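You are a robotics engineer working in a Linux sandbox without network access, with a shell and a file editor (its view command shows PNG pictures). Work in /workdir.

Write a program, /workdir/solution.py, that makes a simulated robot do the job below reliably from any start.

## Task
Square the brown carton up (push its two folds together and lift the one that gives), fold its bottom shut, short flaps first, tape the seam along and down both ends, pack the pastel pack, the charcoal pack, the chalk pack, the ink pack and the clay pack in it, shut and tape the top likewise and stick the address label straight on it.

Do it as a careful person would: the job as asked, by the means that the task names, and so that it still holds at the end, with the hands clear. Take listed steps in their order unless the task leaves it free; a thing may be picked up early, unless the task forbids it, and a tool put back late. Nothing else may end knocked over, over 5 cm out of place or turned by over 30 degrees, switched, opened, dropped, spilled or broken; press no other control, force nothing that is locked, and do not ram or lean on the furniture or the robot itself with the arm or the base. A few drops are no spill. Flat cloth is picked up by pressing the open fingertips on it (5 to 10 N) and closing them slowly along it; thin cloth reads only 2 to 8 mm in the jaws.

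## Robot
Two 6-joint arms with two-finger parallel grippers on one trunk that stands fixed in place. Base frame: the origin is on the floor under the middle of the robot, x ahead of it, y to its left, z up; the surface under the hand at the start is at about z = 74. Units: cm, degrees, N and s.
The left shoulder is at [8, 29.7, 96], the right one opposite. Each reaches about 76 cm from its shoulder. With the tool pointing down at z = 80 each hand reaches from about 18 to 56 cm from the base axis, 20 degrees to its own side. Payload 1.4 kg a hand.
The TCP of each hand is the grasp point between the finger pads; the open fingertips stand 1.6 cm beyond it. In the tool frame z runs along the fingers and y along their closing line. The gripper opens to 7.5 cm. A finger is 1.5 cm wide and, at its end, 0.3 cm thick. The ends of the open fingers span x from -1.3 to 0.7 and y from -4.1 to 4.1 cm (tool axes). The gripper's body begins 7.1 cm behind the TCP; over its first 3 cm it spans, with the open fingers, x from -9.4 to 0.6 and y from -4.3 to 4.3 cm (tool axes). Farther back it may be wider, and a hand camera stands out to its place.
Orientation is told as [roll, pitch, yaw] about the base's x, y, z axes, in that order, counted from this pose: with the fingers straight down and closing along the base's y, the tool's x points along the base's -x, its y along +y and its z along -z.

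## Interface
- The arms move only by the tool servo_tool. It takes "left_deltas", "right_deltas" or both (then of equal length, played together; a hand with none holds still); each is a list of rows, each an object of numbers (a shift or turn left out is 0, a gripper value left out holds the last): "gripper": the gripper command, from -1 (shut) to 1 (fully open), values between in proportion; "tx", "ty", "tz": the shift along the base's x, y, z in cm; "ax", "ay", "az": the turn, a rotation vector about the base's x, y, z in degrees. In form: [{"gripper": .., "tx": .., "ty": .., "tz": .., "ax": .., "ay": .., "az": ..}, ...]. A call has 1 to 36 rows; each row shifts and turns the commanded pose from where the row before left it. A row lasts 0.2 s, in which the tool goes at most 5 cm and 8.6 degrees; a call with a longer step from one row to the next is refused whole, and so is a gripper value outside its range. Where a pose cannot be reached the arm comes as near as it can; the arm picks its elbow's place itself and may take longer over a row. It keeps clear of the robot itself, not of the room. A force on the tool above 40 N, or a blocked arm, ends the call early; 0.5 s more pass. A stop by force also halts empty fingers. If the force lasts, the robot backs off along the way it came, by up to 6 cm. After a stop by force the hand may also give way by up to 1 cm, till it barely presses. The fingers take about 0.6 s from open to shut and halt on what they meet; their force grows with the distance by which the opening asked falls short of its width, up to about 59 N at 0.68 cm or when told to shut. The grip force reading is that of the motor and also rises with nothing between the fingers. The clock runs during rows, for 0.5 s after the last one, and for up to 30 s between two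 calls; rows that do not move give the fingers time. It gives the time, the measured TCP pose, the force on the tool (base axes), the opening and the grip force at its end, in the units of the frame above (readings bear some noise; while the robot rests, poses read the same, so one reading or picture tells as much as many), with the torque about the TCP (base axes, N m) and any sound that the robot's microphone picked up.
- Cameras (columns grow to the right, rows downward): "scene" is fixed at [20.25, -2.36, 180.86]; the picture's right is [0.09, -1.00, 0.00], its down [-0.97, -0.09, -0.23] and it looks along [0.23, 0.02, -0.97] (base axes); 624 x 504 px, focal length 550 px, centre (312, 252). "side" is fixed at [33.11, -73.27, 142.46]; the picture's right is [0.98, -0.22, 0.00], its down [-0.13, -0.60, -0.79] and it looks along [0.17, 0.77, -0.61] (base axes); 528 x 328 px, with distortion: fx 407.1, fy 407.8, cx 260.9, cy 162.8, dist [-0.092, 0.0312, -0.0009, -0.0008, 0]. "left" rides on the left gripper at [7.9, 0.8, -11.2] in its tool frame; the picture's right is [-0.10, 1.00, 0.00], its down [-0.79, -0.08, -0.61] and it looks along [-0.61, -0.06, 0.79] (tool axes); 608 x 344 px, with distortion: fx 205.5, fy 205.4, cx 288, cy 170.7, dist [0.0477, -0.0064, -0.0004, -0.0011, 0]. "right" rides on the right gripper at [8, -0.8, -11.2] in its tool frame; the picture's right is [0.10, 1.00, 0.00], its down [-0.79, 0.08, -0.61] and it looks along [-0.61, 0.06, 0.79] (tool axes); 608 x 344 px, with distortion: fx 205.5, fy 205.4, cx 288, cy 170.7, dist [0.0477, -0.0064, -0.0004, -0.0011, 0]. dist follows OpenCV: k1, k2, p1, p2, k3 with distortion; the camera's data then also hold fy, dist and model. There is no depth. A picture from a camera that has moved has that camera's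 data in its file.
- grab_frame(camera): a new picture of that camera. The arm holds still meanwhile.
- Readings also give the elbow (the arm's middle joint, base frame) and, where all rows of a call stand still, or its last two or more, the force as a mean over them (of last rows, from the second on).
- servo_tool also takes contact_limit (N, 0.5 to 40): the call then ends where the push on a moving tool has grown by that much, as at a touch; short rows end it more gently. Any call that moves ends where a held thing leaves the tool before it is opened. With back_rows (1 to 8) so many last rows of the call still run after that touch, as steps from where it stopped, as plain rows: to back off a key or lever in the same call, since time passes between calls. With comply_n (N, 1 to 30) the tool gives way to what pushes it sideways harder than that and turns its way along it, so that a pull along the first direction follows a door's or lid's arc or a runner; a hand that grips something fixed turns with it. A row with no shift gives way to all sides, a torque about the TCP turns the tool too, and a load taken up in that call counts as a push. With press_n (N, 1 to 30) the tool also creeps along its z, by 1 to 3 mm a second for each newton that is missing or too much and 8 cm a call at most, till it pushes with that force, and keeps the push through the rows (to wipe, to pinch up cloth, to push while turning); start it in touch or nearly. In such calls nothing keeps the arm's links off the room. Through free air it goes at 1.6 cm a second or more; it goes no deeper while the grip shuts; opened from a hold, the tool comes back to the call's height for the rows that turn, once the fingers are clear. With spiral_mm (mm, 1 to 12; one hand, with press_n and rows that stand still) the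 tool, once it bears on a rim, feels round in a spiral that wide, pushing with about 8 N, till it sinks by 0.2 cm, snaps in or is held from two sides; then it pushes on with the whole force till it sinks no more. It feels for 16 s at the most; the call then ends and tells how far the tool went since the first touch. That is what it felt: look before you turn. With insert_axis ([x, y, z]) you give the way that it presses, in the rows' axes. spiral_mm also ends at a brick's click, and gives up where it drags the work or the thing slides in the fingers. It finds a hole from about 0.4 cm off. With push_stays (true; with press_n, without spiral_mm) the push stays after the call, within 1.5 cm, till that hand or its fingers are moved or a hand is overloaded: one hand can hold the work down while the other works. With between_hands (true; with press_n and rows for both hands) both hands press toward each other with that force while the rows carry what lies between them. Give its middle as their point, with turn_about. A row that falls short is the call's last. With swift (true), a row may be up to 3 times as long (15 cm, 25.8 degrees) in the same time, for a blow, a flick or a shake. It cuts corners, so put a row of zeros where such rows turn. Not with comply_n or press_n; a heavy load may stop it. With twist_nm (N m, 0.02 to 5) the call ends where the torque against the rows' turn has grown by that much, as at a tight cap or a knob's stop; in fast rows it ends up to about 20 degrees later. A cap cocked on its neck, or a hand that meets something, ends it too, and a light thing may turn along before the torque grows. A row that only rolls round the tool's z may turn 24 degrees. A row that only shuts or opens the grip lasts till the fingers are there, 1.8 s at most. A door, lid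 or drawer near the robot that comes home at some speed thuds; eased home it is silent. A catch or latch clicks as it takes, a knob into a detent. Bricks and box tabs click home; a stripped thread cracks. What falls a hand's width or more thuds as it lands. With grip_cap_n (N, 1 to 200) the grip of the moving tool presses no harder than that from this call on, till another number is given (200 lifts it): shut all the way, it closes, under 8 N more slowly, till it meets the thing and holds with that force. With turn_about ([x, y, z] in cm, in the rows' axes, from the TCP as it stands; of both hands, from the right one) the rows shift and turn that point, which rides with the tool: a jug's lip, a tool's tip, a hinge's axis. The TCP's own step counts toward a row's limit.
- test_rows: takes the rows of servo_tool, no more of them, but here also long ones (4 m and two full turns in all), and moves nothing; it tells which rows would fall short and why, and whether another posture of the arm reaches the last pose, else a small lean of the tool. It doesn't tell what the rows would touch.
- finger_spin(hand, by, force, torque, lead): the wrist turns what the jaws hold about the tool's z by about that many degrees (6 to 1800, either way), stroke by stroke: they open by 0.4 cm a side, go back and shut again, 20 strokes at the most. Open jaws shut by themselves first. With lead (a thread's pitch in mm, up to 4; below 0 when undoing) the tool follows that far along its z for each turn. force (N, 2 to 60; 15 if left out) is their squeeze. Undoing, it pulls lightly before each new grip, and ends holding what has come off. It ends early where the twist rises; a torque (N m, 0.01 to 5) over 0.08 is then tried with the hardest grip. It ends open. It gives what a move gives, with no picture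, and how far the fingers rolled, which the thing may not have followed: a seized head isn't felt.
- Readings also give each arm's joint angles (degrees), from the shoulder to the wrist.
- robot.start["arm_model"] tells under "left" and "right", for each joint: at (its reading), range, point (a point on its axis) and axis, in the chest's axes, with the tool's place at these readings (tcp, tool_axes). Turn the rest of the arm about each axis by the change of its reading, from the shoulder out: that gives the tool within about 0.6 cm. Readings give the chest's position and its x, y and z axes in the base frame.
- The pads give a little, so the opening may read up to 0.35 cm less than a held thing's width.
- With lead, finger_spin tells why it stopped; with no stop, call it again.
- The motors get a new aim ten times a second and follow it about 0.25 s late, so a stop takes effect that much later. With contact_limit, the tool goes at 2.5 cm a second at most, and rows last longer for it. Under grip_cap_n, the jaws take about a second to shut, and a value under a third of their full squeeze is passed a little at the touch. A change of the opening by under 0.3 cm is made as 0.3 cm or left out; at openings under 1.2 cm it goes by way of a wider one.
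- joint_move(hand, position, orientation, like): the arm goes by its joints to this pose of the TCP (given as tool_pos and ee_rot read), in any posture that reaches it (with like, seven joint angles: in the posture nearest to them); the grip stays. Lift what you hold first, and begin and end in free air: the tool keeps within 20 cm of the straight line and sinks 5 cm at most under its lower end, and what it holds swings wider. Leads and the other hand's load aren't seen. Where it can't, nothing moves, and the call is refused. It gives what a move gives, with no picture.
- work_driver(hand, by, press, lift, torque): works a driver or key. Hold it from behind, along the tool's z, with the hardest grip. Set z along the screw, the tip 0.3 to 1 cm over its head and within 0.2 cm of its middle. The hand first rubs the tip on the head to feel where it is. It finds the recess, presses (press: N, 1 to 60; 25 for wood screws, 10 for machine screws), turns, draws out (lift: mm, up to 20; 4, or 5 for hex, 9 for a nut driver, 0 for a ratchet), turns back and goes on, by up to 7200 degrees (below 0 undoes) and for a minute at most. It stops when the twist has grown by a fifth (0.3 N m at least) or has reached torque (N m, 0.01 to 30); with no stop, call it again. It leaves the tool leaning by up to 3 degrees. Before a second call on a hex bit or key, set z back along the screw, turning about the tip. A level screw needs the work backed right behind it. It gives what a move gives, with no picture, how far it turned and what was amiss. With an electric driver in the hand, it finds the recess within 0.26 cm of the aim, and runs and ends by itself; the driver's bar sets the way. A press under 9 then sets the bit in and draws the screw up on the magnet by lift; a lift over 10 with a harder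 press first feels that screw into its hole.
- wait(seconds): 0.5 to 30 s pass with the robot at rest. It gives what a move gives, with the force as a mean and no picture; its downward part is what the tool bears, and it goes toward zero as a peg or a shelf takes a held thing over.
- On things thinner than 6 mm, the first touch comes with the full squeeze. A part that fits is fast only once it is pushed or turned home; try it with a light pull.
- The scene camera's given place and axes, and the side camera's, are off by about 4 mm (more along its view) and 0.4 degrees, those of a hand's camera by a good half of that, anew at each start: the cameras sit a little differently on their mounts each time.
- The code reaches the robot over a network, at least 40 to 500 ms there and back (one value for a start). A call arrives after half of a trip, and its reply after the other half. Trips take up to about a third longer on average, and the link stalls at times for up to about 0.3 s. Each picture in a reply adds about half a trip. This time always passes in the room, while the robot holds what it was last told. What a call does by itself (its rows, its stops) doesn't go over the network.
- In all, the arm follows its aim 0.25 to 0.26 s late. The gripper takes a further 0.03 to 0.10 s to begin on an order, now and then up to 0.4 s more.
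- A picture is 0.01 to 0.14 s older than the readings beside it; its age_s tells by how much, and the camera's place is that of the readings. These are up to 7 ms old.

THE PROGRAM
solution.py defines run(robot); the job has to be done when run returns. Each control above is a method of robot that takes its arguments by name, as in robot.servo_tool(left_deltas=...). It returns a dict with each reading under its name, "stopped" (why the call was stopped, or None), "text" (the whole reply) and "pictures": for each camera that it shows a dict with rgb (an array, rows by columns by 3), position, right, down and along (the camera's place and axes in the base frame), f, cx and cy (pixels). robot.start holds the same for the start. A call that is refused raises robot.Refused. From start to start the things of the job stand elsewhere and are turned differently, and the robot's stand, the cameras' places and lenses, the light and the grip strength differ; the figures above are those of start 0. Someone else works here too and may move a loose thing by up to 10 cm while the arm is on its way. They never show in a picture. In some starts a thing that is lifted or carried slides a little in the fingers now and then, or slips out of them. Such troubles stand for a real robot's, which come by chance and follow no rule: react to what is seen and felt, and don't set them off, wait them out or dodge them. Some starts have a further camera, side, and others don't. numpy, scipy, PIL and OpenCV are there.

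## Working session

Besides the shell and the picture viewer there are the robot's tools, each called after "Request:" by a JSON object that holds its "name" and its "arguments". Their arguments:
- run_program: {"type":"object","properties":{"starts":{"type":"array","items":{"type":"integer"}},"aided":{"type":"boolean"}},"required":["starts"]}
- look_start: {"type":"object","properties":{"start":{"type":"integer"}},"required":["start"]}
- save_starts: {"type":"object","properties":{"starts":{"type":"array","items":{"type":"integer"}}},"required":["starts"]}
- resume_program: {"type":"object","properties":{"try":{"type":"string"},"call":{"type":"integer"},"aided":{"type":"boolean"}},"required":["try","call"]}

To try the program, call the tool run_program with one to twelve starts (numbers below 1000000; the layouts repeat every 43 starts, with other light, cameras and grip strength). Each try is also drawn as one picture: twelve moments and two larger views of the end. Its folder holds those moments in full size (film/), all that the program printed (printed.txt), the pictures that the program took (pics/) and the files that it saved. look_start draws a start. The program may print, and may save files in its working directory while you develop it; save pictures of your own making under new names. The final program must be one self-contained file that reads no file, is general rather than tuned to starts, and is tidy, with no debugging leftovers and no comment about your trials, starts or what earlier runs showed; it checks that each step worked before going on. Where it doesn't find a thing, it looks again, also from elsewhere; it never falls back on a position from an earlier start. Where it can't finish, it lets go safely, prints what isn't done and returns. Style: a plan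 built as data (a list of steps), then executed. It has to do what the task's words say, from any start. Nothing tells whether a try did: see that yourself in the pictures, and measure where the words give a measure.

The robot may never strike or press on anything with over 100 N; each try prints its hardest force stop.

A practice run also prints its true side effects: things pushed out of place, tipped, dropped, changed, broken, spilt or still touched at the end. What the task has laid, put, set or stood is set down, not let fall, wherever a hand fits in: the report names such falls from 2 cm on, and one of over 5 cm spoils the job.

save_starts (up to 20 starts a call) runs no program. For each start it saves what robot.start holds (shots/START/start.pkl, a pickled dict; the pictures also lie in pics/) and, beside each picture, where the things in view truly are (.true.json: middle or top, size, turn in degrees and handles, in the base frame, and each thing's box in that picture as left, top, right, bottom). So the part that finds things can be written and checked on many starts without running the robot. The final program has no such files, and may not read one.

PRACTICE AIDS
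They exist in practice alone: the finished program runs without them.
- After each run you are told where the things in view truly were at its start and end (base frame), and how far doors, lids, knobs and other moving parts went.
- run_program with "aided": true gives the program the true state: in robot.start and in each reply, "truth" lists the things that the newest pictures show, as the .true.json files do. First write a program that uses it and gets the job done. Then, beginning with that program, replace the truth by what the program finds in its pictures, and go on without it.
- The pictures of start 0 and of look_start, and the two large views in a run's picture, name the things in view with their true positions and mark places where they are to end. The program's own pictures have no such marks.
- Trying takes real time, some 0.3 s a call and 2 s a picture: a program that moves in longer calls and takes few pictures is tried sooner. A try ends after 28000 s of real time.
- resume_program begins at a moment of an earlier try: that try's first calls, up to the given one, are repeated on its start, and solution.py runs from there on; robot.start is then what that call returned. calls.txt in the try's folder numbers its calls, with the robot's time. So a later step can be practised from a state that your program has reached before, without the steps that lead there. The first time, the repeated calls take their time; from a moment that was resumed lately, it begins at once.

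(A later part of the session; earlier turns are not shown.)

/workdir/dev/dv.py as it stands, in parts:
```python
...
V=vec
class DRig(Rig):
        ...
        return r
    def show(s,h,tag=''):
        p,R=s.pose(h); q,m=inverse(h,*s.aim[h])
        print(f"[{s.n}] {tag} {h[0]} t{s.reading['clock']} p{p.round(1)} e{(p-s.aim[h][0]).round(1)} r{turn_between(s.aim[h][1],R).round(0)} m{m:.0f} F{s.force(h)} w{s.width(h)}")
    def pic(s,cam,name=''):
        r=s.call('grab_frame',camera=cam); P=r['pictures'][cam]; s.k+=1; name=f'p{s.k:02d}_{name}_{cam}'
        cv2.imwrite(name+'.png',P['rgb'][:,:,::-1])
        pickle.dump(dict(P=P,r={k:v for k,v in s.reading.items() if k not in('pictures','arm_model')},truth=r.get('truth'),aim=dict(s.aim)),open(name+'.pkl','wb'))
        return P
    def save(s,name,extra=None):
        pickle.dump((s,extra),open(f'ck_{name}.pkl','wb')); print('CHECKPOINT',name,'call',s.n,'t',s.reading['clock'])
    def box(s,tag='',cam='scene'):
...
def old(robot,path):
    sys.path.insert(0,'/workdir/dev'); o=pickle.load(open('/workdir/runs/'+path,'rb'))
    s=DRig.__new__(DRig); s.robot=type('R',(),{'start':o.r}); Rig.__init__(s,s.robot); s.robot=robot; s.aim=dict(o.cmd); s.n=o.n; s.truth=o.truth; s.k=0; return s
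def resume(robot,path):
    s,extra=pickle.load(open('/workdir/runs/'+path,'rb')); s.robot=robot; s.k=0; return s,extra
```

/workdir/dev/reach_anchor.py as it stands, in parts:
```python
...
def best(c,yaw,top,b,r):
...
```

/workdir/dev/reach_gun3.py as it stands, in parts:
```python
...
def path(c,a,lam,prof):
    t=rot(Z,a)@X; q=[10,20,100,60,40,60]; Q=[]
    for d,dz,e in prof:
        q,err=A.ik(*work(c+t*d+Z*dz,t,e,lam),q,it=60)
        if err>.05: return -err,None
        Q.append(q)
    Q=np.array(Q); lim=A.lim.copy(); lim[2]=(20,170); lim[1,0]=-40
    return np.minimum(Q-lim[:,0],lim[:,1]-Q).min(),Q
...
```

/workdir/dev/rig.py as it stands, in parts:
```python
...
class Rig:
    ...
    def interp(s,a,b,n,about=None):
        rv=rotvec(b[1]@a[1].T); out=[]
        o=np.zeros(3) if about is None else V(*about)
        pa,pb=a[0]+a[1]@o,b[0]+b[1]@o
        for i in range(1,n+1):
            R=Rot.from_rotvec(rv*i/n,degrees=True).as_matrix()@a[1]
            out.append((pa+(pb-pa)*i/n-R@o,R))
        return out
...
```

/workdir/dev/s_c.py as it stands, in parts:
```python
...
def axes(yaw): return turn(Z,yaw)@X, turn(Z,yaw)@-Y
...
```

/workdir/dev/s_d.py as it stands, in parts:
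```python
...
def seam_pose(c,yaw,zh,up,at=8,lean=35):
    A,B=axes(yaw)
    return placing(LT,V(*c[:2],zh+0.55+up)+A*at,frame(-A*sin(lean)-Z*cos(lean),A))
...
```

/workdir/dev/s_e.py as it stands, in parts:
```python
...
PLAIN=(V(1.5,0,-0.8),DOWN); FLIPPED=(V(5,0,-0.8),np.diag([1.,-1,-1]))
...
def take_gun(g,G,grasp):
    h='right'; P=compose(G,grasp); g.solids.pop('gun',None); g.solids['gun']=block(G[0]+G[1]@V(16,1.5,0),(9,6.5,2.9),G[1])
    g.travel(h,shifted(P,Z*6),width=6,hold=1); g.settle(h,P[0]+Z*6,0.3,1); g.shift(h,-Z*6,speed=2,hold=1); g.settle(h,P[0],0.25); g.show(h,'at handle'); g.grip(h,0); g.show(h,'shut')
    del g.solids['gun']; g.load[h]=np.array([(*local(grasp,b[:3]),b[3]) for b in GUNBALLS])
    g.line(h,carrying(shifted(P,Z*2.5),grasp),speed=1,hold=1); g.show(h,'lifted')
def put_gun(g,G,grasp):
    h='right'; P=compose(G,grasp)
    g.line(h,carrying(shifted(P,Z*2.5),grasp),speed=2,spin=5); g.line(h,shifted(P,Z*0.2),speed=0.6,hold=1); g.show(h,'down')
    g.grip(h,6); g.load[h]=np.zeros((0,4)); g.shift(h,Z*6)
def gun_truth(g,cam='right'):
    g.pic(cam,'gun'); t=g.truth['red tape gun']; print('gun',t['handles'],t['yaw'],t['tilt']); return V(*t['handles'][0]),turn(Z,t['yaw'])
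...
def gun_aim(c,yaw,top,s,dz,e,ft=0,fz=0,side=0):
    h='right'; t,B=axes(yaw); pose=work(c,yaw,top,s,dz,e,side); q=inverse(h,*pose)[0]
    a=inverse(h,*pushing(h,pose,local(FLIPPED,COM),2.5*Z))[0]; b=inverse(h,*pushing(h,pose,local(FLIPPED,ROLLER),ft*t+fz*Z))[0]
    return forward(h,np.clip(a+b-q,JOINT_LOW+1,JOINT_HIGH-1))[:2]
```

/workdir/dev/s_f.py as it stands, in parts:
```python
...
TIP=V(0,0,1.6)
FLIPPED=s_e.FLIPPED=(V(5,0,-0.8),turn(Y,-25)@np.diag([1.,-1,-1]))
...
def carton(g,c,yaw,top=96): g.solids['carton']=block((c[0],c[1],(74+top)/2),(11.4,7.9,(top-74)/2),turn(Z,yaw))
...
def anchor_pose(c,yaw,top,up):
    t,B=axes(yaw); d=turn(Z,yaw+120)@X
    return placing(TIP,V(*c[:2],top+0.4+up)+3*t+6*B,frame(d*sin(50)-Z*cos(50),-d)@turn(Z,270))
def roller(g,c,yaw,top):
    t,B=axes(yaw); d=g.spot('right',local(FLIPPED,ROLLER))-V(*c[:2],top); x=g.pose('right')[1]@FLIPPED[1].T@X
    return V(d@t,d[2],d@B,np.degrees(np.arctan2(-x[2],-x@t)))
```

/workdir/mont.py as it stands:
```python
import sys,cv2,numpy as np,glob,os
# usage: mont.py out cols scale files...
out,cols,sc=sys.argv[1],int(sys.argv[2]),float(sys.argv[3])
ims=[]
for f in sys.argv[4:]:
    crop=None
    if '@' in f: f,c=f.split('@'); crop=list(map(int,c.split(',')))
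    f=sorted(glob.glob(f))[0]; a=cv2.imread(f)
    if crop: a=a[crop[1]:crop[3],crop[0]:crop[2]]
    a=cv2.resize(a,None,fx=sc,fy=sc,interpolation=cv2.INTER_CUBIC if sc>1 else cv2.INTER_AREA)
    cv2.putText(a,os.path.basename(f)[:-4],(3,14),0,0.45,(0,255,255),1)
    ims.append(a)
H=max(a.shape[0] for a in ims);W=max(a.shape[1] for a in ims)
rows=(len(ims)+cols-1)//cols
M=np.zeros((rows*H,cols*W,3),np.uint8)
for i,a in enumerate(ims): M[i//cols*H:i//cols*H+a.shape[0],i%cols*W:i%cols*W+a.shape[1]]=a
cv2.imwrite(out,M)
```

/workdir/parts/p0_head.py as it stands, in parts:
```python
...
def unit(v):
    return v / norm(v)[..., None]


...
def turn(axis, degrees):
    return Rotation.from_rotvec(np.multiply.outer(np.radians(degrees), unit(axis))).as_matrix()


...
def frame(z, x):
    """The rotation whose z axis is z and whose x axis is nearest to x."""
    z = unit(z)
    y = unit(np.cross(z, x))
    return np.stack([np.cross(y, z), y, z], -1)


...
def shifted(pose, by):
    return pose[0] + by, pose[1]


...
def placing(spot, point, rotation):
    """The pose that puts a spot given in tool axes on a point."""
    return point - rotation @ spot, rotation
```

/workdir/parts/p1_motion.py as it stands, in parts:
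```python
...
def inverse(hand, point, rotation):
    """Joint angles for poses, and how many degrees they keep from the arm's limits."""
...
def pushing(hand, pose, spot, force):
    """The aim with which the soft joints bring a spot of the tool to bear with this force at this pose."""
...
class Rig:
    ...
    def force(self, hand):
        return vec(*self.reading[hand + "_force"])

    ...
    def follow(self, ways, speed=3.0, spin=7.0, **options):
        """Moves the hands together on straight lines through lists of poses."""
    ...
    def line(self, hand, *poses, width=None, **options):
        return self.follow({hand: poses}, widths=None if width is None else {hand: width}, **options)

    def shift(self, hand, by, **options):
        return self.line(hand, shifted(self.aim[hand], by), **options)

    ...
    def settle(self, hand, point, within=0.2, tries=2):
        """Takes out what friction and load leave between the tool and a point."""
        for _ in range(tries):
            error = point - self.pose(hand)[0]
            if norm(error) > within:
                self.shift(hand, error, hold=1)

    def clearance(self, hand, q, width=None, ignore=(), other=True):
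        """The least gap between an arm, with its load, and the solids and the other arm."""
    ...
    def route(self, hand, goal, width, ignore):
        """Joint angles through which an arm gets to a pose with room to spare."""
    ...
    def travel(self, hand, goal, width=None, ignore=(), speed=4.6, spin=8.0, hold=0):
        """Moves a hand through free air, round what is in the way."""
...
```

View /workdir/v/a.png

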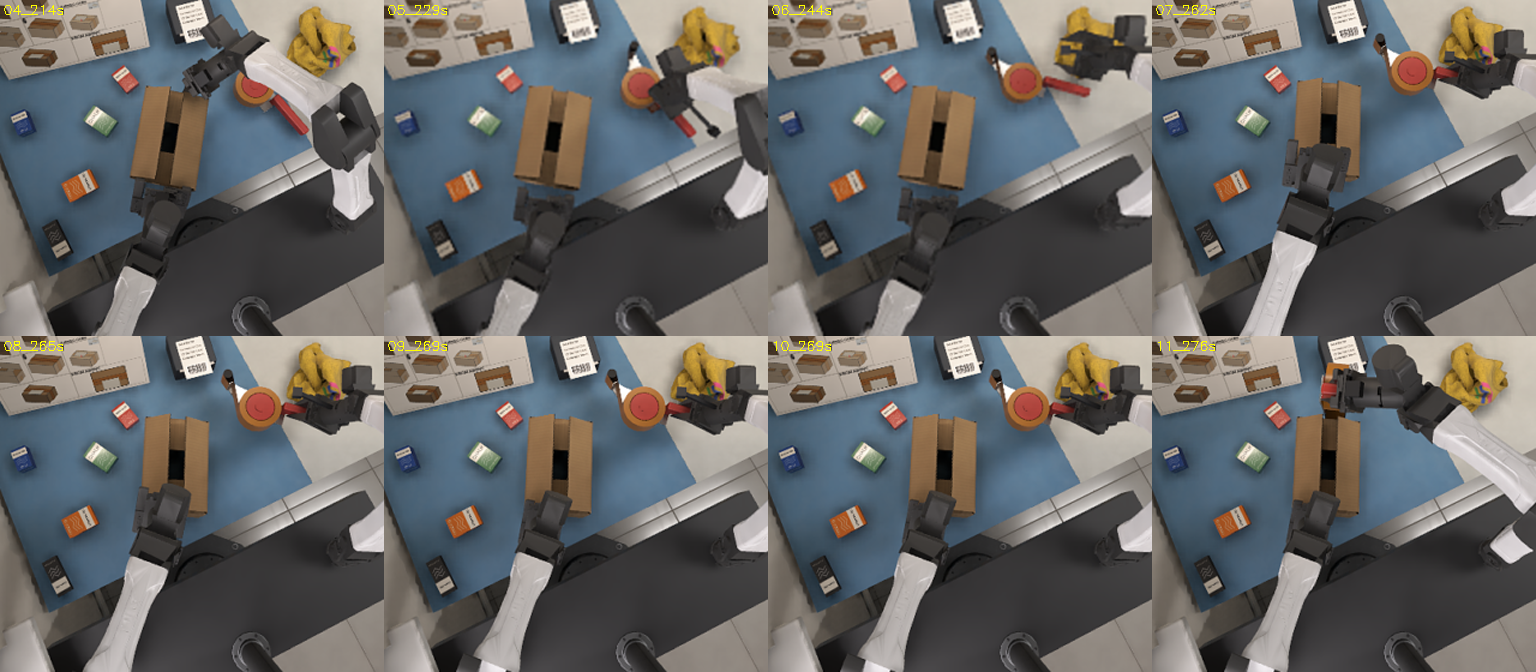

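```bash
cd /workdir && python - <<'E'
s=open('dev/dv.py').read()
s=s.replace("    def show(s,h","""    def route(s,h,goal,width,ignore):
        w=Rig.route(s,h,goal,width,ignore); q=np.array([np.interp(np.linspace(0,3,31),range(4),j) for j in w.T]).T; c=s.clearance(h,q,width,ignore)
        if c[3:-3].min()<2: print('   route',h,'[%d] clearance'%s.n,c[::3].round(1))
        return w
    def show(s,h""")
open('dev/dv.py','w').write(s)
E
cat >> dev/s_f.py <<'E'
def hold_seam(g,c,yaw,zh,F=18,at=7):
    h='left'; P=lambda up: seam_pose(c,yaw,zh,up,at=at,lean=40)
    g.travel(h,P(8),width=7.5,hold=1); g.line(h,P(4.5),hold=1); g.settle(h,P(4.5)[0]); g.box('over')
    for up,f,w in ((3,6,7.5),(2,10,6),(1,13,4.5),(0,F,4)):
        g.line(h,pushing(h,P(up),LT,-Z*f),width=w,speed=1)
    g.show(h)
def tape1(g,c,yaw,top):
    h='right'; t,B=axes(yaw); side=0
    def go(*pts,pic=False,speed=0.8):
        nonlocal side
        g.line(h,*[gun_aim(c,yaw,top,*p,side=side) for p in pts],speed=speed,spin=4); r=roller(g,c,yaw,top); side=np.clip(side-0.6*r[2],-2,2)
        print('want',pts[-1],'got',r.round(1),'F',(g.force(h)@t).round(1),g.force(h)[2],end=' '); g.box('')
        if pic: g.pic('scene','t'); g.pic('left','t')
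    return go
E
cat > solution.py <<'E'
import sys; sys.path.insert(0,'/workdir/dev')
from s_f import *
def run(robot):
    g,(c,yaw)=resume(robot,'049_start39/ck_steered.pkl'); top=91.85
    g.follow({h:[shifted(g.aim[h],Z*11+axes(yaw)[0]*SIDE[h])] for h in SIDE})
    hold_seam(g,c,yaw,91.3); c,yaw=g.box('held'); carton(g,c,yaw,92)
    G=(V(33.2,-34.6,76.9),turn(Z,13))
    take_gun(g,G,PLAIN)
    G=placing(ROLL,V(46,-30,76.9),turn(Z,54)); put_gun(g,G,PLAIN); G2=gun_truth(g)
    take_gun(g,G2,FLIPPED)
    g.shift('right',Z*6)
    g.travel('right',gun_aim(c,yaw,top,-17,-4.5,72),hold=2); g.show('right','ready'); print(roller(g,c,yaw,top))
    g.save('gun',(c,yaw))
    go=tape1(g,c,yaw,top)
    go((-15,-4.5,72),pic=True); go((-12.6,-4.5,72,3),(-12.6,-4.5,72,7)); go((-12.6,-4.5,72,4,2),(-12.6,-2,72,4,3.5)); go((-12.6,0,72,3,3.5)); go((-12.2,0.9,72,3,1),(-11.4,1.2,72,3,-3),pic=True)
    go((-8,1.2,72,3.5,-5)); go((-4,1.2,70,3.5,-5),pic=True); go((-4,1.2,70,0,-6))
    g.save('half',(c,yaw))
    g.line('left',seam_pose(c,yaw,91.3,0.3,at=7,lean=40),seam_pose(c,yaw,91.3,3,at=7,lean=40),speed=1.5); g.box('left off')
    g.line('left',anchor_pose(c,yaw,top,3),width=0,hold=1); g.settle('left',anchor_pose(c,yaw,top,3)[0],0.3,1)
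    g.line('left',anchor_pose(c,yaw,top,0),pushing('left',anchor_pose(c,yaw,top,0),TIP,-18*Z),speed=1.5); g.show('left'); g.box('anchored')
    go((1,1.2,64,3.5,-5)); go((6,1.2,57,3.5,-5),pic=True); go((10,1.2,50,3.5,-5))
    g.save('far',(c,yaw))
E
```

```text
(no output)
```

Request:
{"name": "resume_program", "arguments": {"try": "049_start39", "call": 157, "aided": true}}

```text
start 39: the program ran to its end; ended at 297 s after 66 calls; force stops 0; side effects: parcel gun is still touched; picture: runs/050_start39/film.png
truly, at the start (base frame, cm): brown carton middle [33.1, 3.2, 74.2], turned -80.0 degrees; pastel pack middle [41.2, 26.0, 75.2], turned -178.0 degrees; brown carton inside top [28.7, 2.5, 81.8], turned -80.0 degrees; charcoal pack middle [30.7, 37.0, 75.1], turned 94.0 degrees; chalk pack middle [55.1, 13.8, 75.4], turned -60.0 degrees; ink pack middle [63.8, 33.4, 76.0], turned -92.0 degrees; clay pack middle [63.3, 2.5, 75.2], turned -75.0 degrees; address label middle [68.5, -21.7, 81.5], turned -100.0 degrees; brown carton front bottom flap middle [24.3, 1.8, 74.2], turned to 0.0 degrees (shut 90.0, open 0.0); brown carton left bottom flap middle [24.1, 5.3, 74.8], turned to 0.0 degrees (shut 90.0, open 0.0); brown carton back bottom flap middle [26.8, -13.0, 75.1], turned to 0.0 degrees (shut 90.0, open 0.0); brown carton left wall middle [32.5, 6.7, 74.8], turned to 2.0 degrees (shut 90.0, open 0.0); brown carton back wall middle [35.6, -11.5, 75.1], turned to 178.0 degrees (shut 90.0, open 0.0); brown carton right bottom flap middle [27.8, -16.4, 74.4], turned to -0.0 degrees (shut 90.0, open 0.0); brown carton right wall middle [36.2, -15.0, 74.4], turned to 2.0 degrees (shut 90.0, open 0.0); brown carton front top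 flap middle [41.8, 4.7, 74.2], turned to 0.0 degrees (shut 90.0, open 0.0)
truly, at the end (base frame, cm): brown carton middle [36.3, -6.6, 86.6], turned -34.0 degrees; pastel pack middle [41.2, 26.0, 75.2], turned -178.0 degrees; brown carton inside top [40.6, -0.3, 91.1], turned -34.0 degrees; charcoal pack middle [30.7, 37.0, 75.1], turned 94.0 degrees; chalk pack middle [55.1, 13.8, 75.4], turned -60.0 degrees; ink pack middle [63.8, 33.4, 76.0], turned -92.0 degrees; clay pack middle [63.3, 2.5, 75.2], turned -75.0 degrees; address label middle [68.5, -21.7, 81.5], turned -100.0 degrees; brown carton left bottom flap middle [34.7, 3.6, 90.9], turned to 95.7 degrees (shut 90.0, open 0.0); red tape gun middle [42.0, -2.1, 108.0], turned -41.0 degrees; brown carton back bottom flap middle [43.3, 2.6, 91.7], turned to 90.4 degrees (shut 90.0, open 0.0); brown carton left wall middle [31.6, 5.9, 86.6], turned to 87.6 degrees (shut 90.0, open 0.0); brown carton front bottom flap middle [38.4, -3.5, 91.7], turned to 90.5 degrees (shut 90.0, open 0.0); brown carton back wall middle [45.4, 5.7, 86.6], turned to 92.4 degrees (shut 90.0, open 0.0); brown carton right bottom flap middle [47.0, -4.5, 91.2], turned to 91.6 degrees (shut 90.0, open 0.0); brown carton left top flap middle [31.6, 5.9, 78.2], turned to -0.0 degrees (shut 90.0, open 0.0)
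truly, parts that move: brown carton front bottom flap turns from 90 (shut) to 0 (open) degrees: 0 at the start, 0 to 90.5 on the way, 90.5 at the end; brown carton left bottom flap turns from 90 (shut) to 0 (open) degrees: 0 at the start, 0 to 95.8 on the way, 95.7 at the end; brown carton back bottom flap turns from 90 (shut) to 0 (open) degrees: 0 at the start, 0 to 90.4 on the way, 90.4 at the end; brown carton left wall turns from 90 (shut) to 0 (open) degrees: 2 at the start, 2 to 87.6 on the way, 87.6 at the end; brown carton back wall turns from 90 (shut) to 0 (open) degrees: 178 at the start, 92.4 to 178 on the way, 92.4 at the end; brown carton right bottom flap turns from 90 (shut) to 0 (open) degrees: -0 at the start, -0 to 91.6 on the way, 91.6 at the end; brown carton right wall turns from 90 (shut) to 0 (open) degrees: 2 at the start, 2 to 87.4 on the way, 87.4 at the end; brown carton front top flap turns from 90 (shut) to 0 (open) degrees: 0 at the start, 0 to 0 on the way, 0 at the end
F -2.1 1.2  c [40.8 -0.4 86.6] yaw 146.0 axis [[0.0, 0.0, 1.0]] shear 87.5 bb90 fb90 lb96 rb91 F [-3.  2. 23.] [3. 0. 1.]
want (-8, 1.2, 72, 3.5, -5) got [-4.3  0.7 -0.5 77.4] F -1.3 4.6  c [40.8 -0.4 86.6] yaw 146.0 axis [[0.0, 0.0, 1.0]] shear 87.5 bb90 fb90 lb96 rb91 F [-3.  2. 22.] [3. 2. 5.]
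want (-4, 1.2, 70, 3.5, -5) got [-0.3  0.7 -0.2 75.4] F -1.3 5.1  c [40.8 -0.4 86.6] yaw 146.0 axis [[0.0, 0.0, 1.0]] shear 87.5 bb90 fb90 lb96 rb92 F [-2.  3. 22.] [2. 1. 5.]
want (-4, 1.2, 70, 0, -6) got [-1.9  0.7 -0.5 73.5] F 0.9 4.6  c [40.8 -0.4 86.6] yaw 146.0 axis [[0.0, 0.0, 1.0]] shear 87.5 bb90 fb90 lb96 rb92 F [-2.  3. 22.] [-0.  1.  5.]
CHECKPOINT half call 209 t 288.1
left off c [40.8 -0.4 86.6] yaw 146.0 axis [[0.0, 0.0, 1.0]] shear 87.6 bb90 fb90 lb96 rb92 F [-1.  0. -1.] [1. 1. 4.]
   !! [212] ['left hand out of reach, approached as far as the arm can: row 2 (row 2: the arm would meet the other arm; short by 1.0 cm and 7.0 degrees)']
   !! [213] ['left hand out of reach, approached as far as the arm can: row 1 (row 1: the arm would meet the other arm; short by 2.5 cm and 0.0 degrees)']
   !! [214] ['left hand out of reach, approached as far as the arm can: row 1 (row 1: the arm would meet the other arm; short by 0.8 cm and 6.0 degrees)']
[214]  l t293.7 p[35.   4.4 96.1] e[0. 0. 0.] r[0. 0. 0.] m61 F[-2.2  1.5 -1.5] w0.0
anchored c [40.8 -0.4 86.6] yaw 146.0 axis [[0.0, 0.0, 1.0]] shear 87.6 bb90 fb90 lb96 rb92 F [-2.  2. -2.] [0. 1. 4.]
   !! [216] ['right hand out of reach, approached as far as the arm can: row 1 (row 1: the arm would meet the other arm; short by 0.8 cm and 0.0 degrees)']
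want (1, 1.2, 64, 3.5, -5) got [-2.2  0.7 -0.6 73.1] F 0.9 5.2  c [40.8 -0.4 86.6] yaw 146.0 axis [[0.0, 0.0, 1.0]] shear 87.6 bb90 fb90 lb96 rb92 F [-3.  1. -1.] [-0.  1.  5.]
   !! [218] ['right hand out of reach, approached as far as the arm can: row 1 (row 1: the arm would meet the other arm; short by 0.8 cm and 0.0 degrees)']
want (6, 1.2, 57, 3.5, -5) got [-2.2  0.7 -0.6 73.1] F 0.1 4.8  c [40.8 -0.4 86.6] yaw 146.0 axis [[0.0, 0.0, 1.0]] shear 87.6 bb90 fb90 lb96 rb92 F [-2.  2. -2.] [0. 1. 5.]
   !! [222] ['right hand out of reach, approached as far as the arm can: row 1 (row 1: the arm would meet the other arm; short by 0.8 cm and 1.0 degrees)']
want (10, 1.2, 50, 3.5, -5) got [-2.2  0.7 -0.6 73.1] F 0.0 5.6  c [40.8 -0.4 86.6] yaw 146.0 axis [[0.0, 0.0, 1.0]] shear 87.6 bb90 fb90 lb96 rb92 F [-2.  2. -1.] [-0. -0.  6.]
CHECKPOINT far call 223 t 297.1
```

```bash
cd /workdir && R=runs/050_start39; head -22 $R/printed.txt | cut -c1-200;  ls $R/*.png; python mont.py v/a.png 3 2.2 $R/p05_t_left.png@200,100,420,300 $R/p07_t_left.png@200,100,420,300 $R/p09_t_left.png@200,100,420,300 $R/p04_t_scene.png@220,150,440,350 $R/p06_t_scene.png@220,150,440,350 $R/p08_t_scene.png@220,150,440,350
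```

```text
over c [40.7 -0.7 86.6] yaw 146.0 axis [[0.0, 0.0, 1.0]] shear 87.4 bb52 fb53 lb96 rb91 F [-0. -1.  2.] [-4.  0. -2.]
[167]  l t228.9 p[33.4  4.1 93.2] e[ 5.3 -5.2  6.9] r[-12. -16.  -0.] m50 F[-2.5  2.1 24.3] w4.05
held c [40.9 -0.4 86.6] yaw 146.0 axis [[0.0, 0.0, 1.0]] shear 87.4 bb88 fb90 lb96 rb91 F [-2.  2. 24.] [-2. -0. -0.]
[171] at handle r t235.7 p[ 34.8 -34.3  76. ] e[0.3 0.3 0.6] r[ 1. -1.  1.] m55 F[0.9 0.7 1.1] w5.95
[172] shut r t237.3 p[ 34.8 -34.3  76. ] e[0.3 0.3 0.6] r[ 1. -1.  1.] m55 F[-0.6  0.1  4.9] w2.21
[173] lifted r t239.1 p[ 33.9 -34.2  77.8] e[-2.2 -0.  -1.5] r[0. 4. 1.] m55 F[-0.1 -0.7 -5.6] w2.18
[175] down r t243.6 p[ 41.7 -40.8  77. ] e[0.3 0.1 0.7] r[-0. -1. -0.] m51 F[-0.1  0.1  0.9] w2.18
gun [[40.7, -42.5, 76.9]] 52.0 0
[183] at handle r t257.6 p[ 44.  -38.7  76. ] e[ 0.7 -0.5  0.5] r[-1. -1.  1.] m18 F[ 0.9 -2.4  4.8] w5.98
[184] shut r t259.4 p[ 43.8 -38.5  76. ] e[ 0.4 -0.3  0.5] r[-0. -0.  0.] m18 F[ 0.7 -1.4  1.6] w2.19
[185] lifted r t261.5 p[ 43.  -38.2  77.6] e[-2.  -0.1 -2.8] r[-2.  6. -0.] m18 F[ 0.2  0.1 -5.5] w2.19
[187] ready r t269.4 p[ 53.   -8.3 105.8] e[-1.1 -0.7 -2.7] r[-1.  8. -1.] m62 F[ 0.3  0.7 -1.9] w2.19
[-16.02  -4.82  -1.23  74.55]
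CHECKPOINT gun call 187 t 269.4
want (-15, -4.5, 72) got [-13.8  -6.9  -1.5  75.4] F -2.6 -2.8  c [40.9 -0.4 86.6] yaw 146.0 axis [[0.0, 0.0, 1.0]] shear 87.5 bb88 fb90 lb96 rb91 F [-4.  2. 23.] [ 4.  1. -3.]
want (-12.6, -4.5, 72, 7) got [-12.6  -6.9  -1.3  74.4] F -12.0 -3.4  c [40.9 -0.4 86.6] yaw 146.0 axis [[0.0, 0.0, 1.0]] shear 87.5 bb88 fb90 lb96 rb91 F [-4.  2. 24.] [11. -6. -3.]
want (-12.6, -2, 72, 4, 3.5) got [-13.   -2.6   2.   71.9] F -3.4 -7.5  c [40.9 -0.4 86.6] yaw 146.0 axis [[0.0, 0.0, 1.0]] shear 87.5 bb88 fb90 lb96 rb91 F [-2.  2. 24.] [ 2. -3. -8.]
want (-12.6, 0, 72, 3, 3.5) got [-12.5   0.2   2.   71.7] F -1.8 -5.3  c [40.9 -0.4 86.6] yaw 146.0 axis [[0.0, 0.0, 1.0]] shear 87.5 bb88 fb90 lb96 rb91 F [-2.  3. 21.] [ 1. -2. -5.]
want (-11.4, 1.2, 72, 3, -3) got [-8.6  0.8  0.1 76.6] F -2.1 1.2  c [40.8 -0.4 86.6] yaw 146.0 axis [[0.0, 0.0, 1.0]] shear 87.5 bb90 fb90 lb96 rb91 F [-3.  2. 23.] [3. 0. 1.]
want (-8, 1.2, 72, 3.5, -5) got [-4.3  0.7 -0.5 77.4] F -1.3 4.6  c [40.8 -0.4 86.6] yaw 146.0 axis [[0.0, 0.0, 1.0]] shear 87.5 bb90 fb90 lb96 rb91 F [-3.  2. 22.] [3. 2. 5.]
want (-4, 1.2, 70, 3.5, -5) got [-0.3  0.7 -0.2 75.4] F -1.3 5.1  c [40.8 -0.4 86.6] yaw 146.0 axis [[0.0, 0.0, 1.0]] shear 87.5 bb90 fb90 lb96 rb92 F [-2.  3. 22.] [2. 1. 5.]
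want (-4, 1.2, 70, 0, -6) got [-1.9  0.7 -0.5 73.5] F 0.9 4.6  c [40.8 -0.4 86.6] yaw 146.0 axis [[0.0, 0.0, 1.0]] shear 87.5 bb90 fb90 lb96 rb92 F [-2.  3. 22.] [-0.  1.  5.]
runs/050_start39/film.png
runs/050_start39/p01_gun_right.png
runs/050_start39/p02_t_scene.png
runs/050_start39/p03_t_left.png
runs/050_start39/p04_t_scene.png
runs/050_start39/p05_t_left.png
runs/050_start39/p06_t_scene.png
runs/050_start39/p07_t_left.png
runs/050_start39/p08_t_scene.png
runs/050_start39/p09_t_left.png
```

View /workdir/v/a.png

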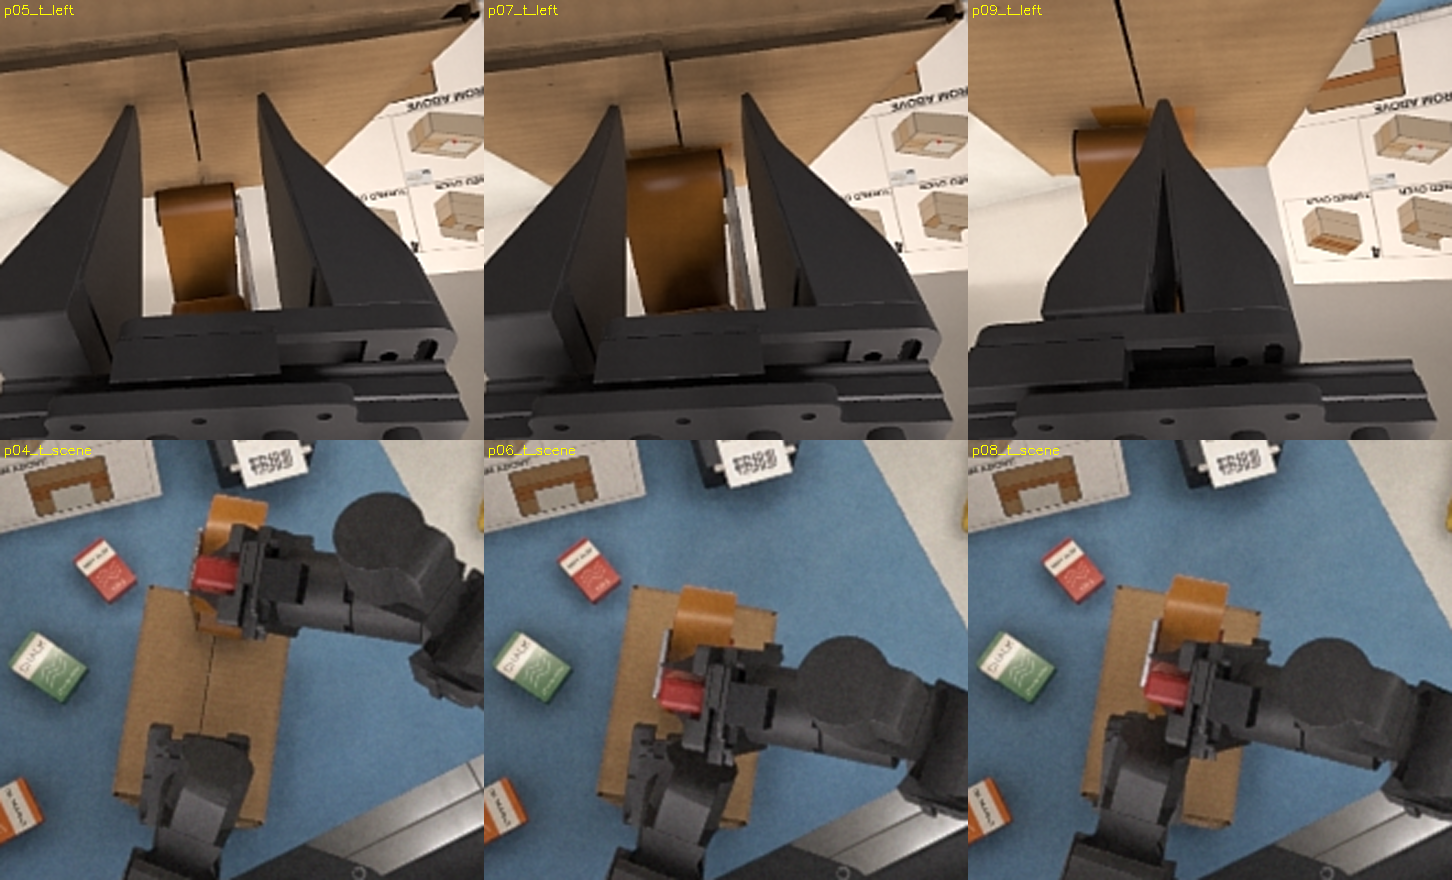

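```bash
cd /workdir && cat > solution.py <<'E'
import sys; sys.path.insert(0,'/workdir/dev')
from s_f import *
def run(robot):
    g,(c,yaw)=resume(robot,'050_start39/ck_half.pkl'); top=91.85; t,B=axes(yaw); h='right'
    def go(*pts,pic=False,speed=0.8):
        g.line(h,*[gun_aim(c,yaw,top,*p,side=0.5) for p in pts],speed=speed,spin=4); r=roller(g,c,yaw,top)
        print('want',pts[-1],'got',r.round(1),'F',(g.force(h)@t).round(1),g.force(h)[2],end=' '); g.box('')
        if pic: g.pic('left','t')
    g.line('left',seam_pose(c,yaw,91.3,0.3,at=7,lean=40),seam_pose(c,yaw,91.3,3,at=9,lean=40),seam_pose(c,yaw,91.3,4,at=15,lean=40),speed=1.5); g.box('left off')
    # camera looks at the far wall from the far side
    eye=V(*c[:2],97)+t*17+B*22; look=unit(V(*c[:2],90)+t*10-eye); best=[]
    Rc=np.array([(-0.10,1,0),(-0.79,-0.08,-0.61),(-0.61,-0.06,0.79)]).T
    for a in range(0,360,15):
        R=frame(look,Z)@turn(Z,a)@Rc.T; R=Rotation.from_matrix(R).as_matrix(); P=placing(V(7.9,0.8,-11.2),eye,R); q,m=inverse('left',*P)
        best.append((min(m,30)+3*min(g.clearance('left',q,0,other=False),6),a,P))
    b=max(best,key=lambda x:x[0]); print(b[:2],b[2][0]); g.travel('left',b[2],width=0,hold=1); g.pic('left','v')
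    go((1,1.2,66,1,-3)); go((5,1.2,58,1,-3),pic=True); go((9,1.2,50,1,-3)); g.save('far',(c,yaw))
    go((11.4,1.2,47,0.5,-2),pic=True); go((12.4,0.5,46,0,-1)); go((12.6,-1,45,-1,-1),pic=True); go((12.6,-3,45,-1.5,-1)); go((12.6,-5,45,-1.5,-1),pic=True)
    g.save('down',(c,yaw))
    go((12.6,-5,58,-1.5,0),pic=True); go((13,-5,72,-1.5,0),pic=True); go((13.3,-5,85,-1.5,0),pic=True); go((16,-5,75,0,0),pic=True)
E
```

```text
(no output)
```

Request:
{"name": "resume_program", "arguments": {"try": "050_start39", "call": 209, "aided": true}}

```text
start 39: the program ran to its end; ended at 322 s after 36 calls; force stops 0; side effects: parcel gun is still touched; picture: runs/051_start39/film.png
truly, at the start (base frame, cm): brown carton middle [33.1, 3.2, 74.2], turned -80.0 degrees; pastel pack middle [41.2, 26.0, 75.2], turned -178.0 degrees; brown carton inside top [28.7, 2.5, 81.8], turned -80.0 degrees; charcoal pack middle [30.7, 37.0, 75.1], turned 94.0 degrees; chalk pack middle [55.1, 13.8, 75.4], turned -60.0 degrees; ink pack middle [63.8, 33.4, 76.0], turned -92.0 degrees; clay pack middle [63.3, 2.5, 75.2], turned -75.0 degrees; address label middle [68.5, -21.7, 81.5], turned -100.0 degrees; brown carton front bottom flap middle [24.3, 1.8, 74.2], turned to 0.0 degrees (shut 90.0, open 0.0); brown carton left bottom flap middle [24.1, 5.3, 74.8], turned to 0.0 degrees (shut 90.0, open 0.0); brown carton back bottom flap middle [26.8, -13.0, 75.1], turned to 0.0 degrees (shut 90.0, open 0.0); brown carton left wall middle [32.5, 6.7, 74.8], turned to 2.0 degrees (shut 90.0, open 0.0); brown carton back wall middle [35.6, -11.5, 75.1], turned to 178.0 degrees (shut 90.0, open 0.0); brown carton right bottom flap middle [27.8, -16.4, 74.4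], turned to -0.0 degrees (shut 90.0, open 0.0); brown carton right wall middle [36.2, -15.0, 74.4], turned to 2.0 degrees (shut 90.0, open 0.0); brown carton front top flap middle [41.8, 4.7, 74.2], turned to 0.0 degrees (shut 90.0, open 0.0)
truly, at the end (base frame, cm): brown carton middle [38.2, -7.9, 86.6], turned -35.0 degrees; brown carton inside top [42.5, -1.6, 91.1], turned -35.0 degrees; charcoal pack middle [30.7, 37.0, 75.1], turned 94.0 degrees; chalk pack middle [55.1, 13.8, 75.4], turned -60.0 degrees; ink pack middle [63.8, 33.4, 76.0], turned -92.0 degrees; clay pack middle [63.3, 2.5, 75.2], turned -75.0 degrees; address label middle [68.5, -21.7, 81.5], turned -100.0 degrees; red tape gun middle [27.2, 7.9, 101.1], turned -46.0 degrees; brown carton left wall middle [33.6, 4.6, 86.6], turned to 87.6 degrees (shut 90.0, open 0.0); brown carton left bottom flap middle [36.6, 2.3, 90.9], turned to 95.6 degrees (shut 90.0, open 0.0); brown carton back bottom flap middle [45.2, 1.2, 91.7], turned to 90.3 degrees (shut 90.0, open 0.0); brown carton back wall middle [47.4, 4.3, 86.6], turned to 92.4 degrees (shut 90.0, open 0.0); brown carton left top flap middle [33.6, 4.6, 78.2], turned to -0.0 degrees (shut 90.0, open 0.0); brown carton front bottom flap middle [40.3, -4.8, 91.7], turned to 90.4 degrees (shut 90.0, open 0.0); brown carton back top flap middle [47.4, 4.3, 77.8], turned to 1.4 degrees (shut 90.0, open 0.0); brown carton right bottom flap middle [48.9, -5.9, 91.2], turned to 91.5 degrees (shut 90.0, open 0.0)
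truly, parts that move: brown carton front bottom flap turns from 90 (shut) to 0 (open) degrees: 0 at the start, 0 to 90.5 on the way, 90.4 at the end; brown carton left bottom flap turns from 90 (shut) to 0 (open) degrees: 0 at the start, 0 to 95.7 on the way, 95.6 at the end; brown carton back bottom flap turns from 90 (shut) to 0 (open) degrees: 0 at the start, 0 to 90.4 on the way, 90.3 at the end; brown carton left wall turns from 90 (shut) to 0 (open) degrees: 2 at the start, 2 to 87.6 on the way, 87.6 at the end; brown carton back wall turns from 90 (shut) to 0 (open) degrees: 178 at the start, 92.4 to 178 on the way, 92.4 at the end; brown carton right bottom flap turns from 90 (shut) to 0 (open) degrees: -0 at the start, -0 to 91.6 on the way, 91.5 at the end; brown carton right wall turns from 90 (shut) to 0 (open) degrees: 2 at the start, 2 to 87.4 on the way, 87.4 at the end; brown carton front top flap turns from 90 (shut) to 0 (open) degrees: 0 at the start, 0 to 1 on the way, 1 at the end
left off c [40.8 -0.4 86.6] yaw 146.0 axis [[0.0, 0.0, 1.0]] shear 87.6 bb90 bt2 fb90 lb96 rb92 F [ 2. -2.  1.] [2. 2. 5.]
(np.float64(30.896889318327414), 285) [35.58 14.91 92.5 ]
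want (1, 1.2, 66, 1, -3) got [ 1.7  0.8  0.2 67.2] F -0.8 2.4  c [40.8 -0.4 86.6] yaw 146.0 axis [[0.0, 0.0, 1.0]] shear 87.6 bb90 bt2 fb90 lb96 rb92 F [-1.  0.  2.] [2. 2. 2.]
want (5, 1.2, 58, 1, -3) got [ 6.5  0.9  0.2 60.8] F -0.7 1.0  c [40.8 -0.4 86.6] yaw 146.0 axis [[0.0, 0.0, 1.0]] shear 87.6 bb90 bt2 fb90 lb96 rb92 F [-0.  0.  0.] [1. 0. 1.]
want (9, 1.2, 50, 1, -3) got [ 9.5  1.1  0.3 51.5] F -1.3 -0.4  c [40.8 -0.4 86.6] yaw 146.0 axis [[0.0, 0.0, 1.0]] shear 87.6 bb90 bt2 fb90 lb96 rb92 F [-1. -1.  2.] [ 0. -2. -0.]
CHECKPOINT far call 220 t 304.9
want (11.4, 1.2, 47, 0.5, -2) got [12.6 -1.4 -0.5 49.5] F -2.4 -5.6  c [40.8 -0.4 86.6] yaw 146.0 axis [[0.0, 0.0, 1.0]] shear 87.6 bb90 bt2 fb90 lb96 rb92 F [-0. -0.  0.] [ 0. -4. -6.]
want (12.4, 0.5, 46, 0, -1) got [12.8 -1.7 -0.9 47.5] F -2.0 -5.3  c [40.8 -0.4 86.6] yaw 146.0 axis [[0.0, 0.0, 1.0]] shear 87.6 bb90 bt2 fb90 lb96 rb92 F [-1. -1.  1.] [ 0. -3. -5.]
want (12.6, -1, 45, -1, -1) got [12.3 -1.5 -0.4 45.9] F -0.8 -2.3  c [40.8 -0.4 86.6] yaw 146.0 axis [[0.0, 0.0, 1.0]] shear 87.6 bb90 bt2 fb90 lb96 rb92 F [ 0. -0.  1.] [ 1.  0. -2.]
want (12.6, -3, 45, -1.5, -1) got [11.8 -3.5 -0.7 44.7] F -0.1 -3.3  c [40.8 -0.4 86.6] yaw 146.0 axis [[0.0, 0.0, 1.0]] shear 87.6 bb90 bt2 fb90 lb96 rb92 F [-1. -0.  1.] [ 0. -0. -3.]
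want (12.6, -5, 45, -1.5, -1) got [11.7 -5.3 -0.7 44.6] F 0.7 -1.7  c [40.8 -0.4 86.6] yaw 146.0 axis [[0.0, 0.0, 1.0]] shear 87.6 bb90 bt2 fb90 lb96 rb92 F [-1. -0.  1.] [-0.  1. -2.]
CHECKPOINT down call 233 t 312.4
want (12.6, -5, 58, -1.5, 0) got [11.3 -5.5 -0.2 55.1] F 2.1 -4.2  c [40.9 -0.4 86.6] yaw 146.0 axis [[0.0, 0.0, 1.0]] shear 87.6 bb90 bt2 fb90 lb96 rb92 F [-1. -1.  1.] [-1.  3. -4.]
want (13, -5, 72, -1.5, 0) got [11.4 -5.2  0.4 69. ] F 0.7 -2.7  c [41.6 -1.1 86.6] yaw 145.0 axis [[0.0, 0.0, 1.0]] shear 87.6 bb90 fb90 lb96 rb92 F [-1. -0.  2.] [ 1.  2. -3.]
want (13.3, -5, 85, -1.5, 0) got [11.8 -4.9  1.1 82.1] F 1.0 -1.5  c [42.8 -1.8 86.6] yaw 145.0 axis [[0.0, 0.0, 1.0]] shear 87.6 bb90 fb90 lb96 rb92 F [ 0. -1.  1.] [ 1.  4. -2.]
want (16, -5, 75, 0, 0) got [16.6 -5.9 -0.6 76.6] F -0.4 -5.6  c [42.8 -1.8 86.6] yaw 145.0 axis [[0.0, 0.0, 1.0]] shear 87.6 bb90 fb90 lb96 rb92 F [-1. -1.  0.] [-1. -2. -6.]
```

```bash
cd /workdir && R=runs/051_start39; python mont.py v/a.png 3 0.85 $(ls $R/p0*_left.png)
```

```text
(no output)
```

View /workdir/v/a.png

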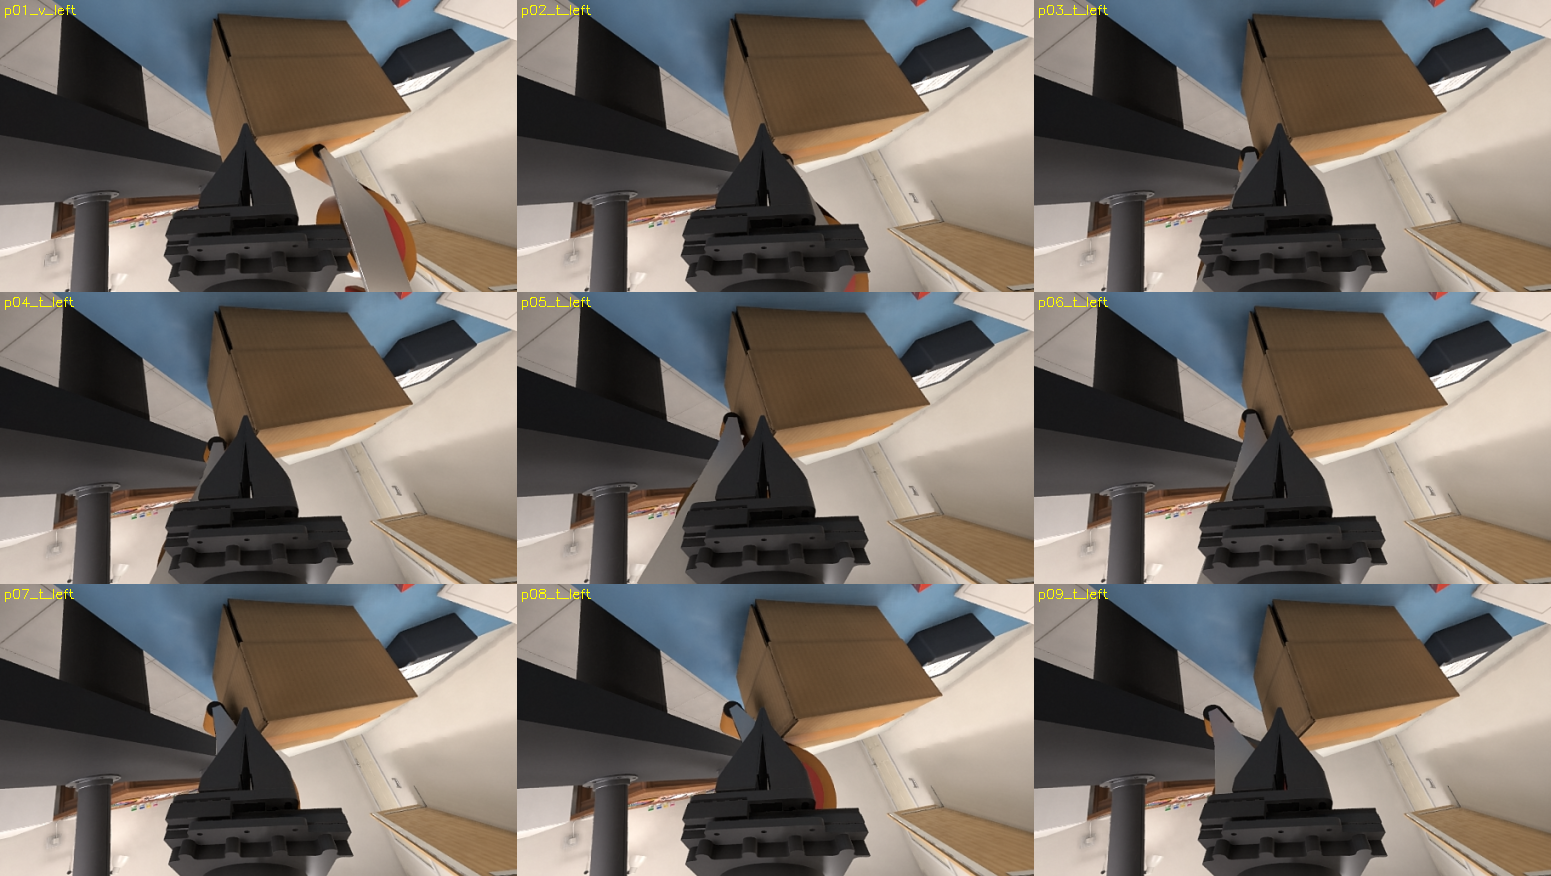

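```bash
cd /workdir && R=runs/051_start39; python mont.py v/a.png 3 3.2 $R/p03_t_left.png@190,70,350,230 $R/p05_t_left.png@190,70,350,230 $R/p07_t_left.png@190,70,350,230 $R/p08_t_left.png@190,70,350,230 $R/p09_t_left.png@190,70,350,230 $(ls $R/film/* | tail -1)@240,160,400,320
```

```text
(no output)
```

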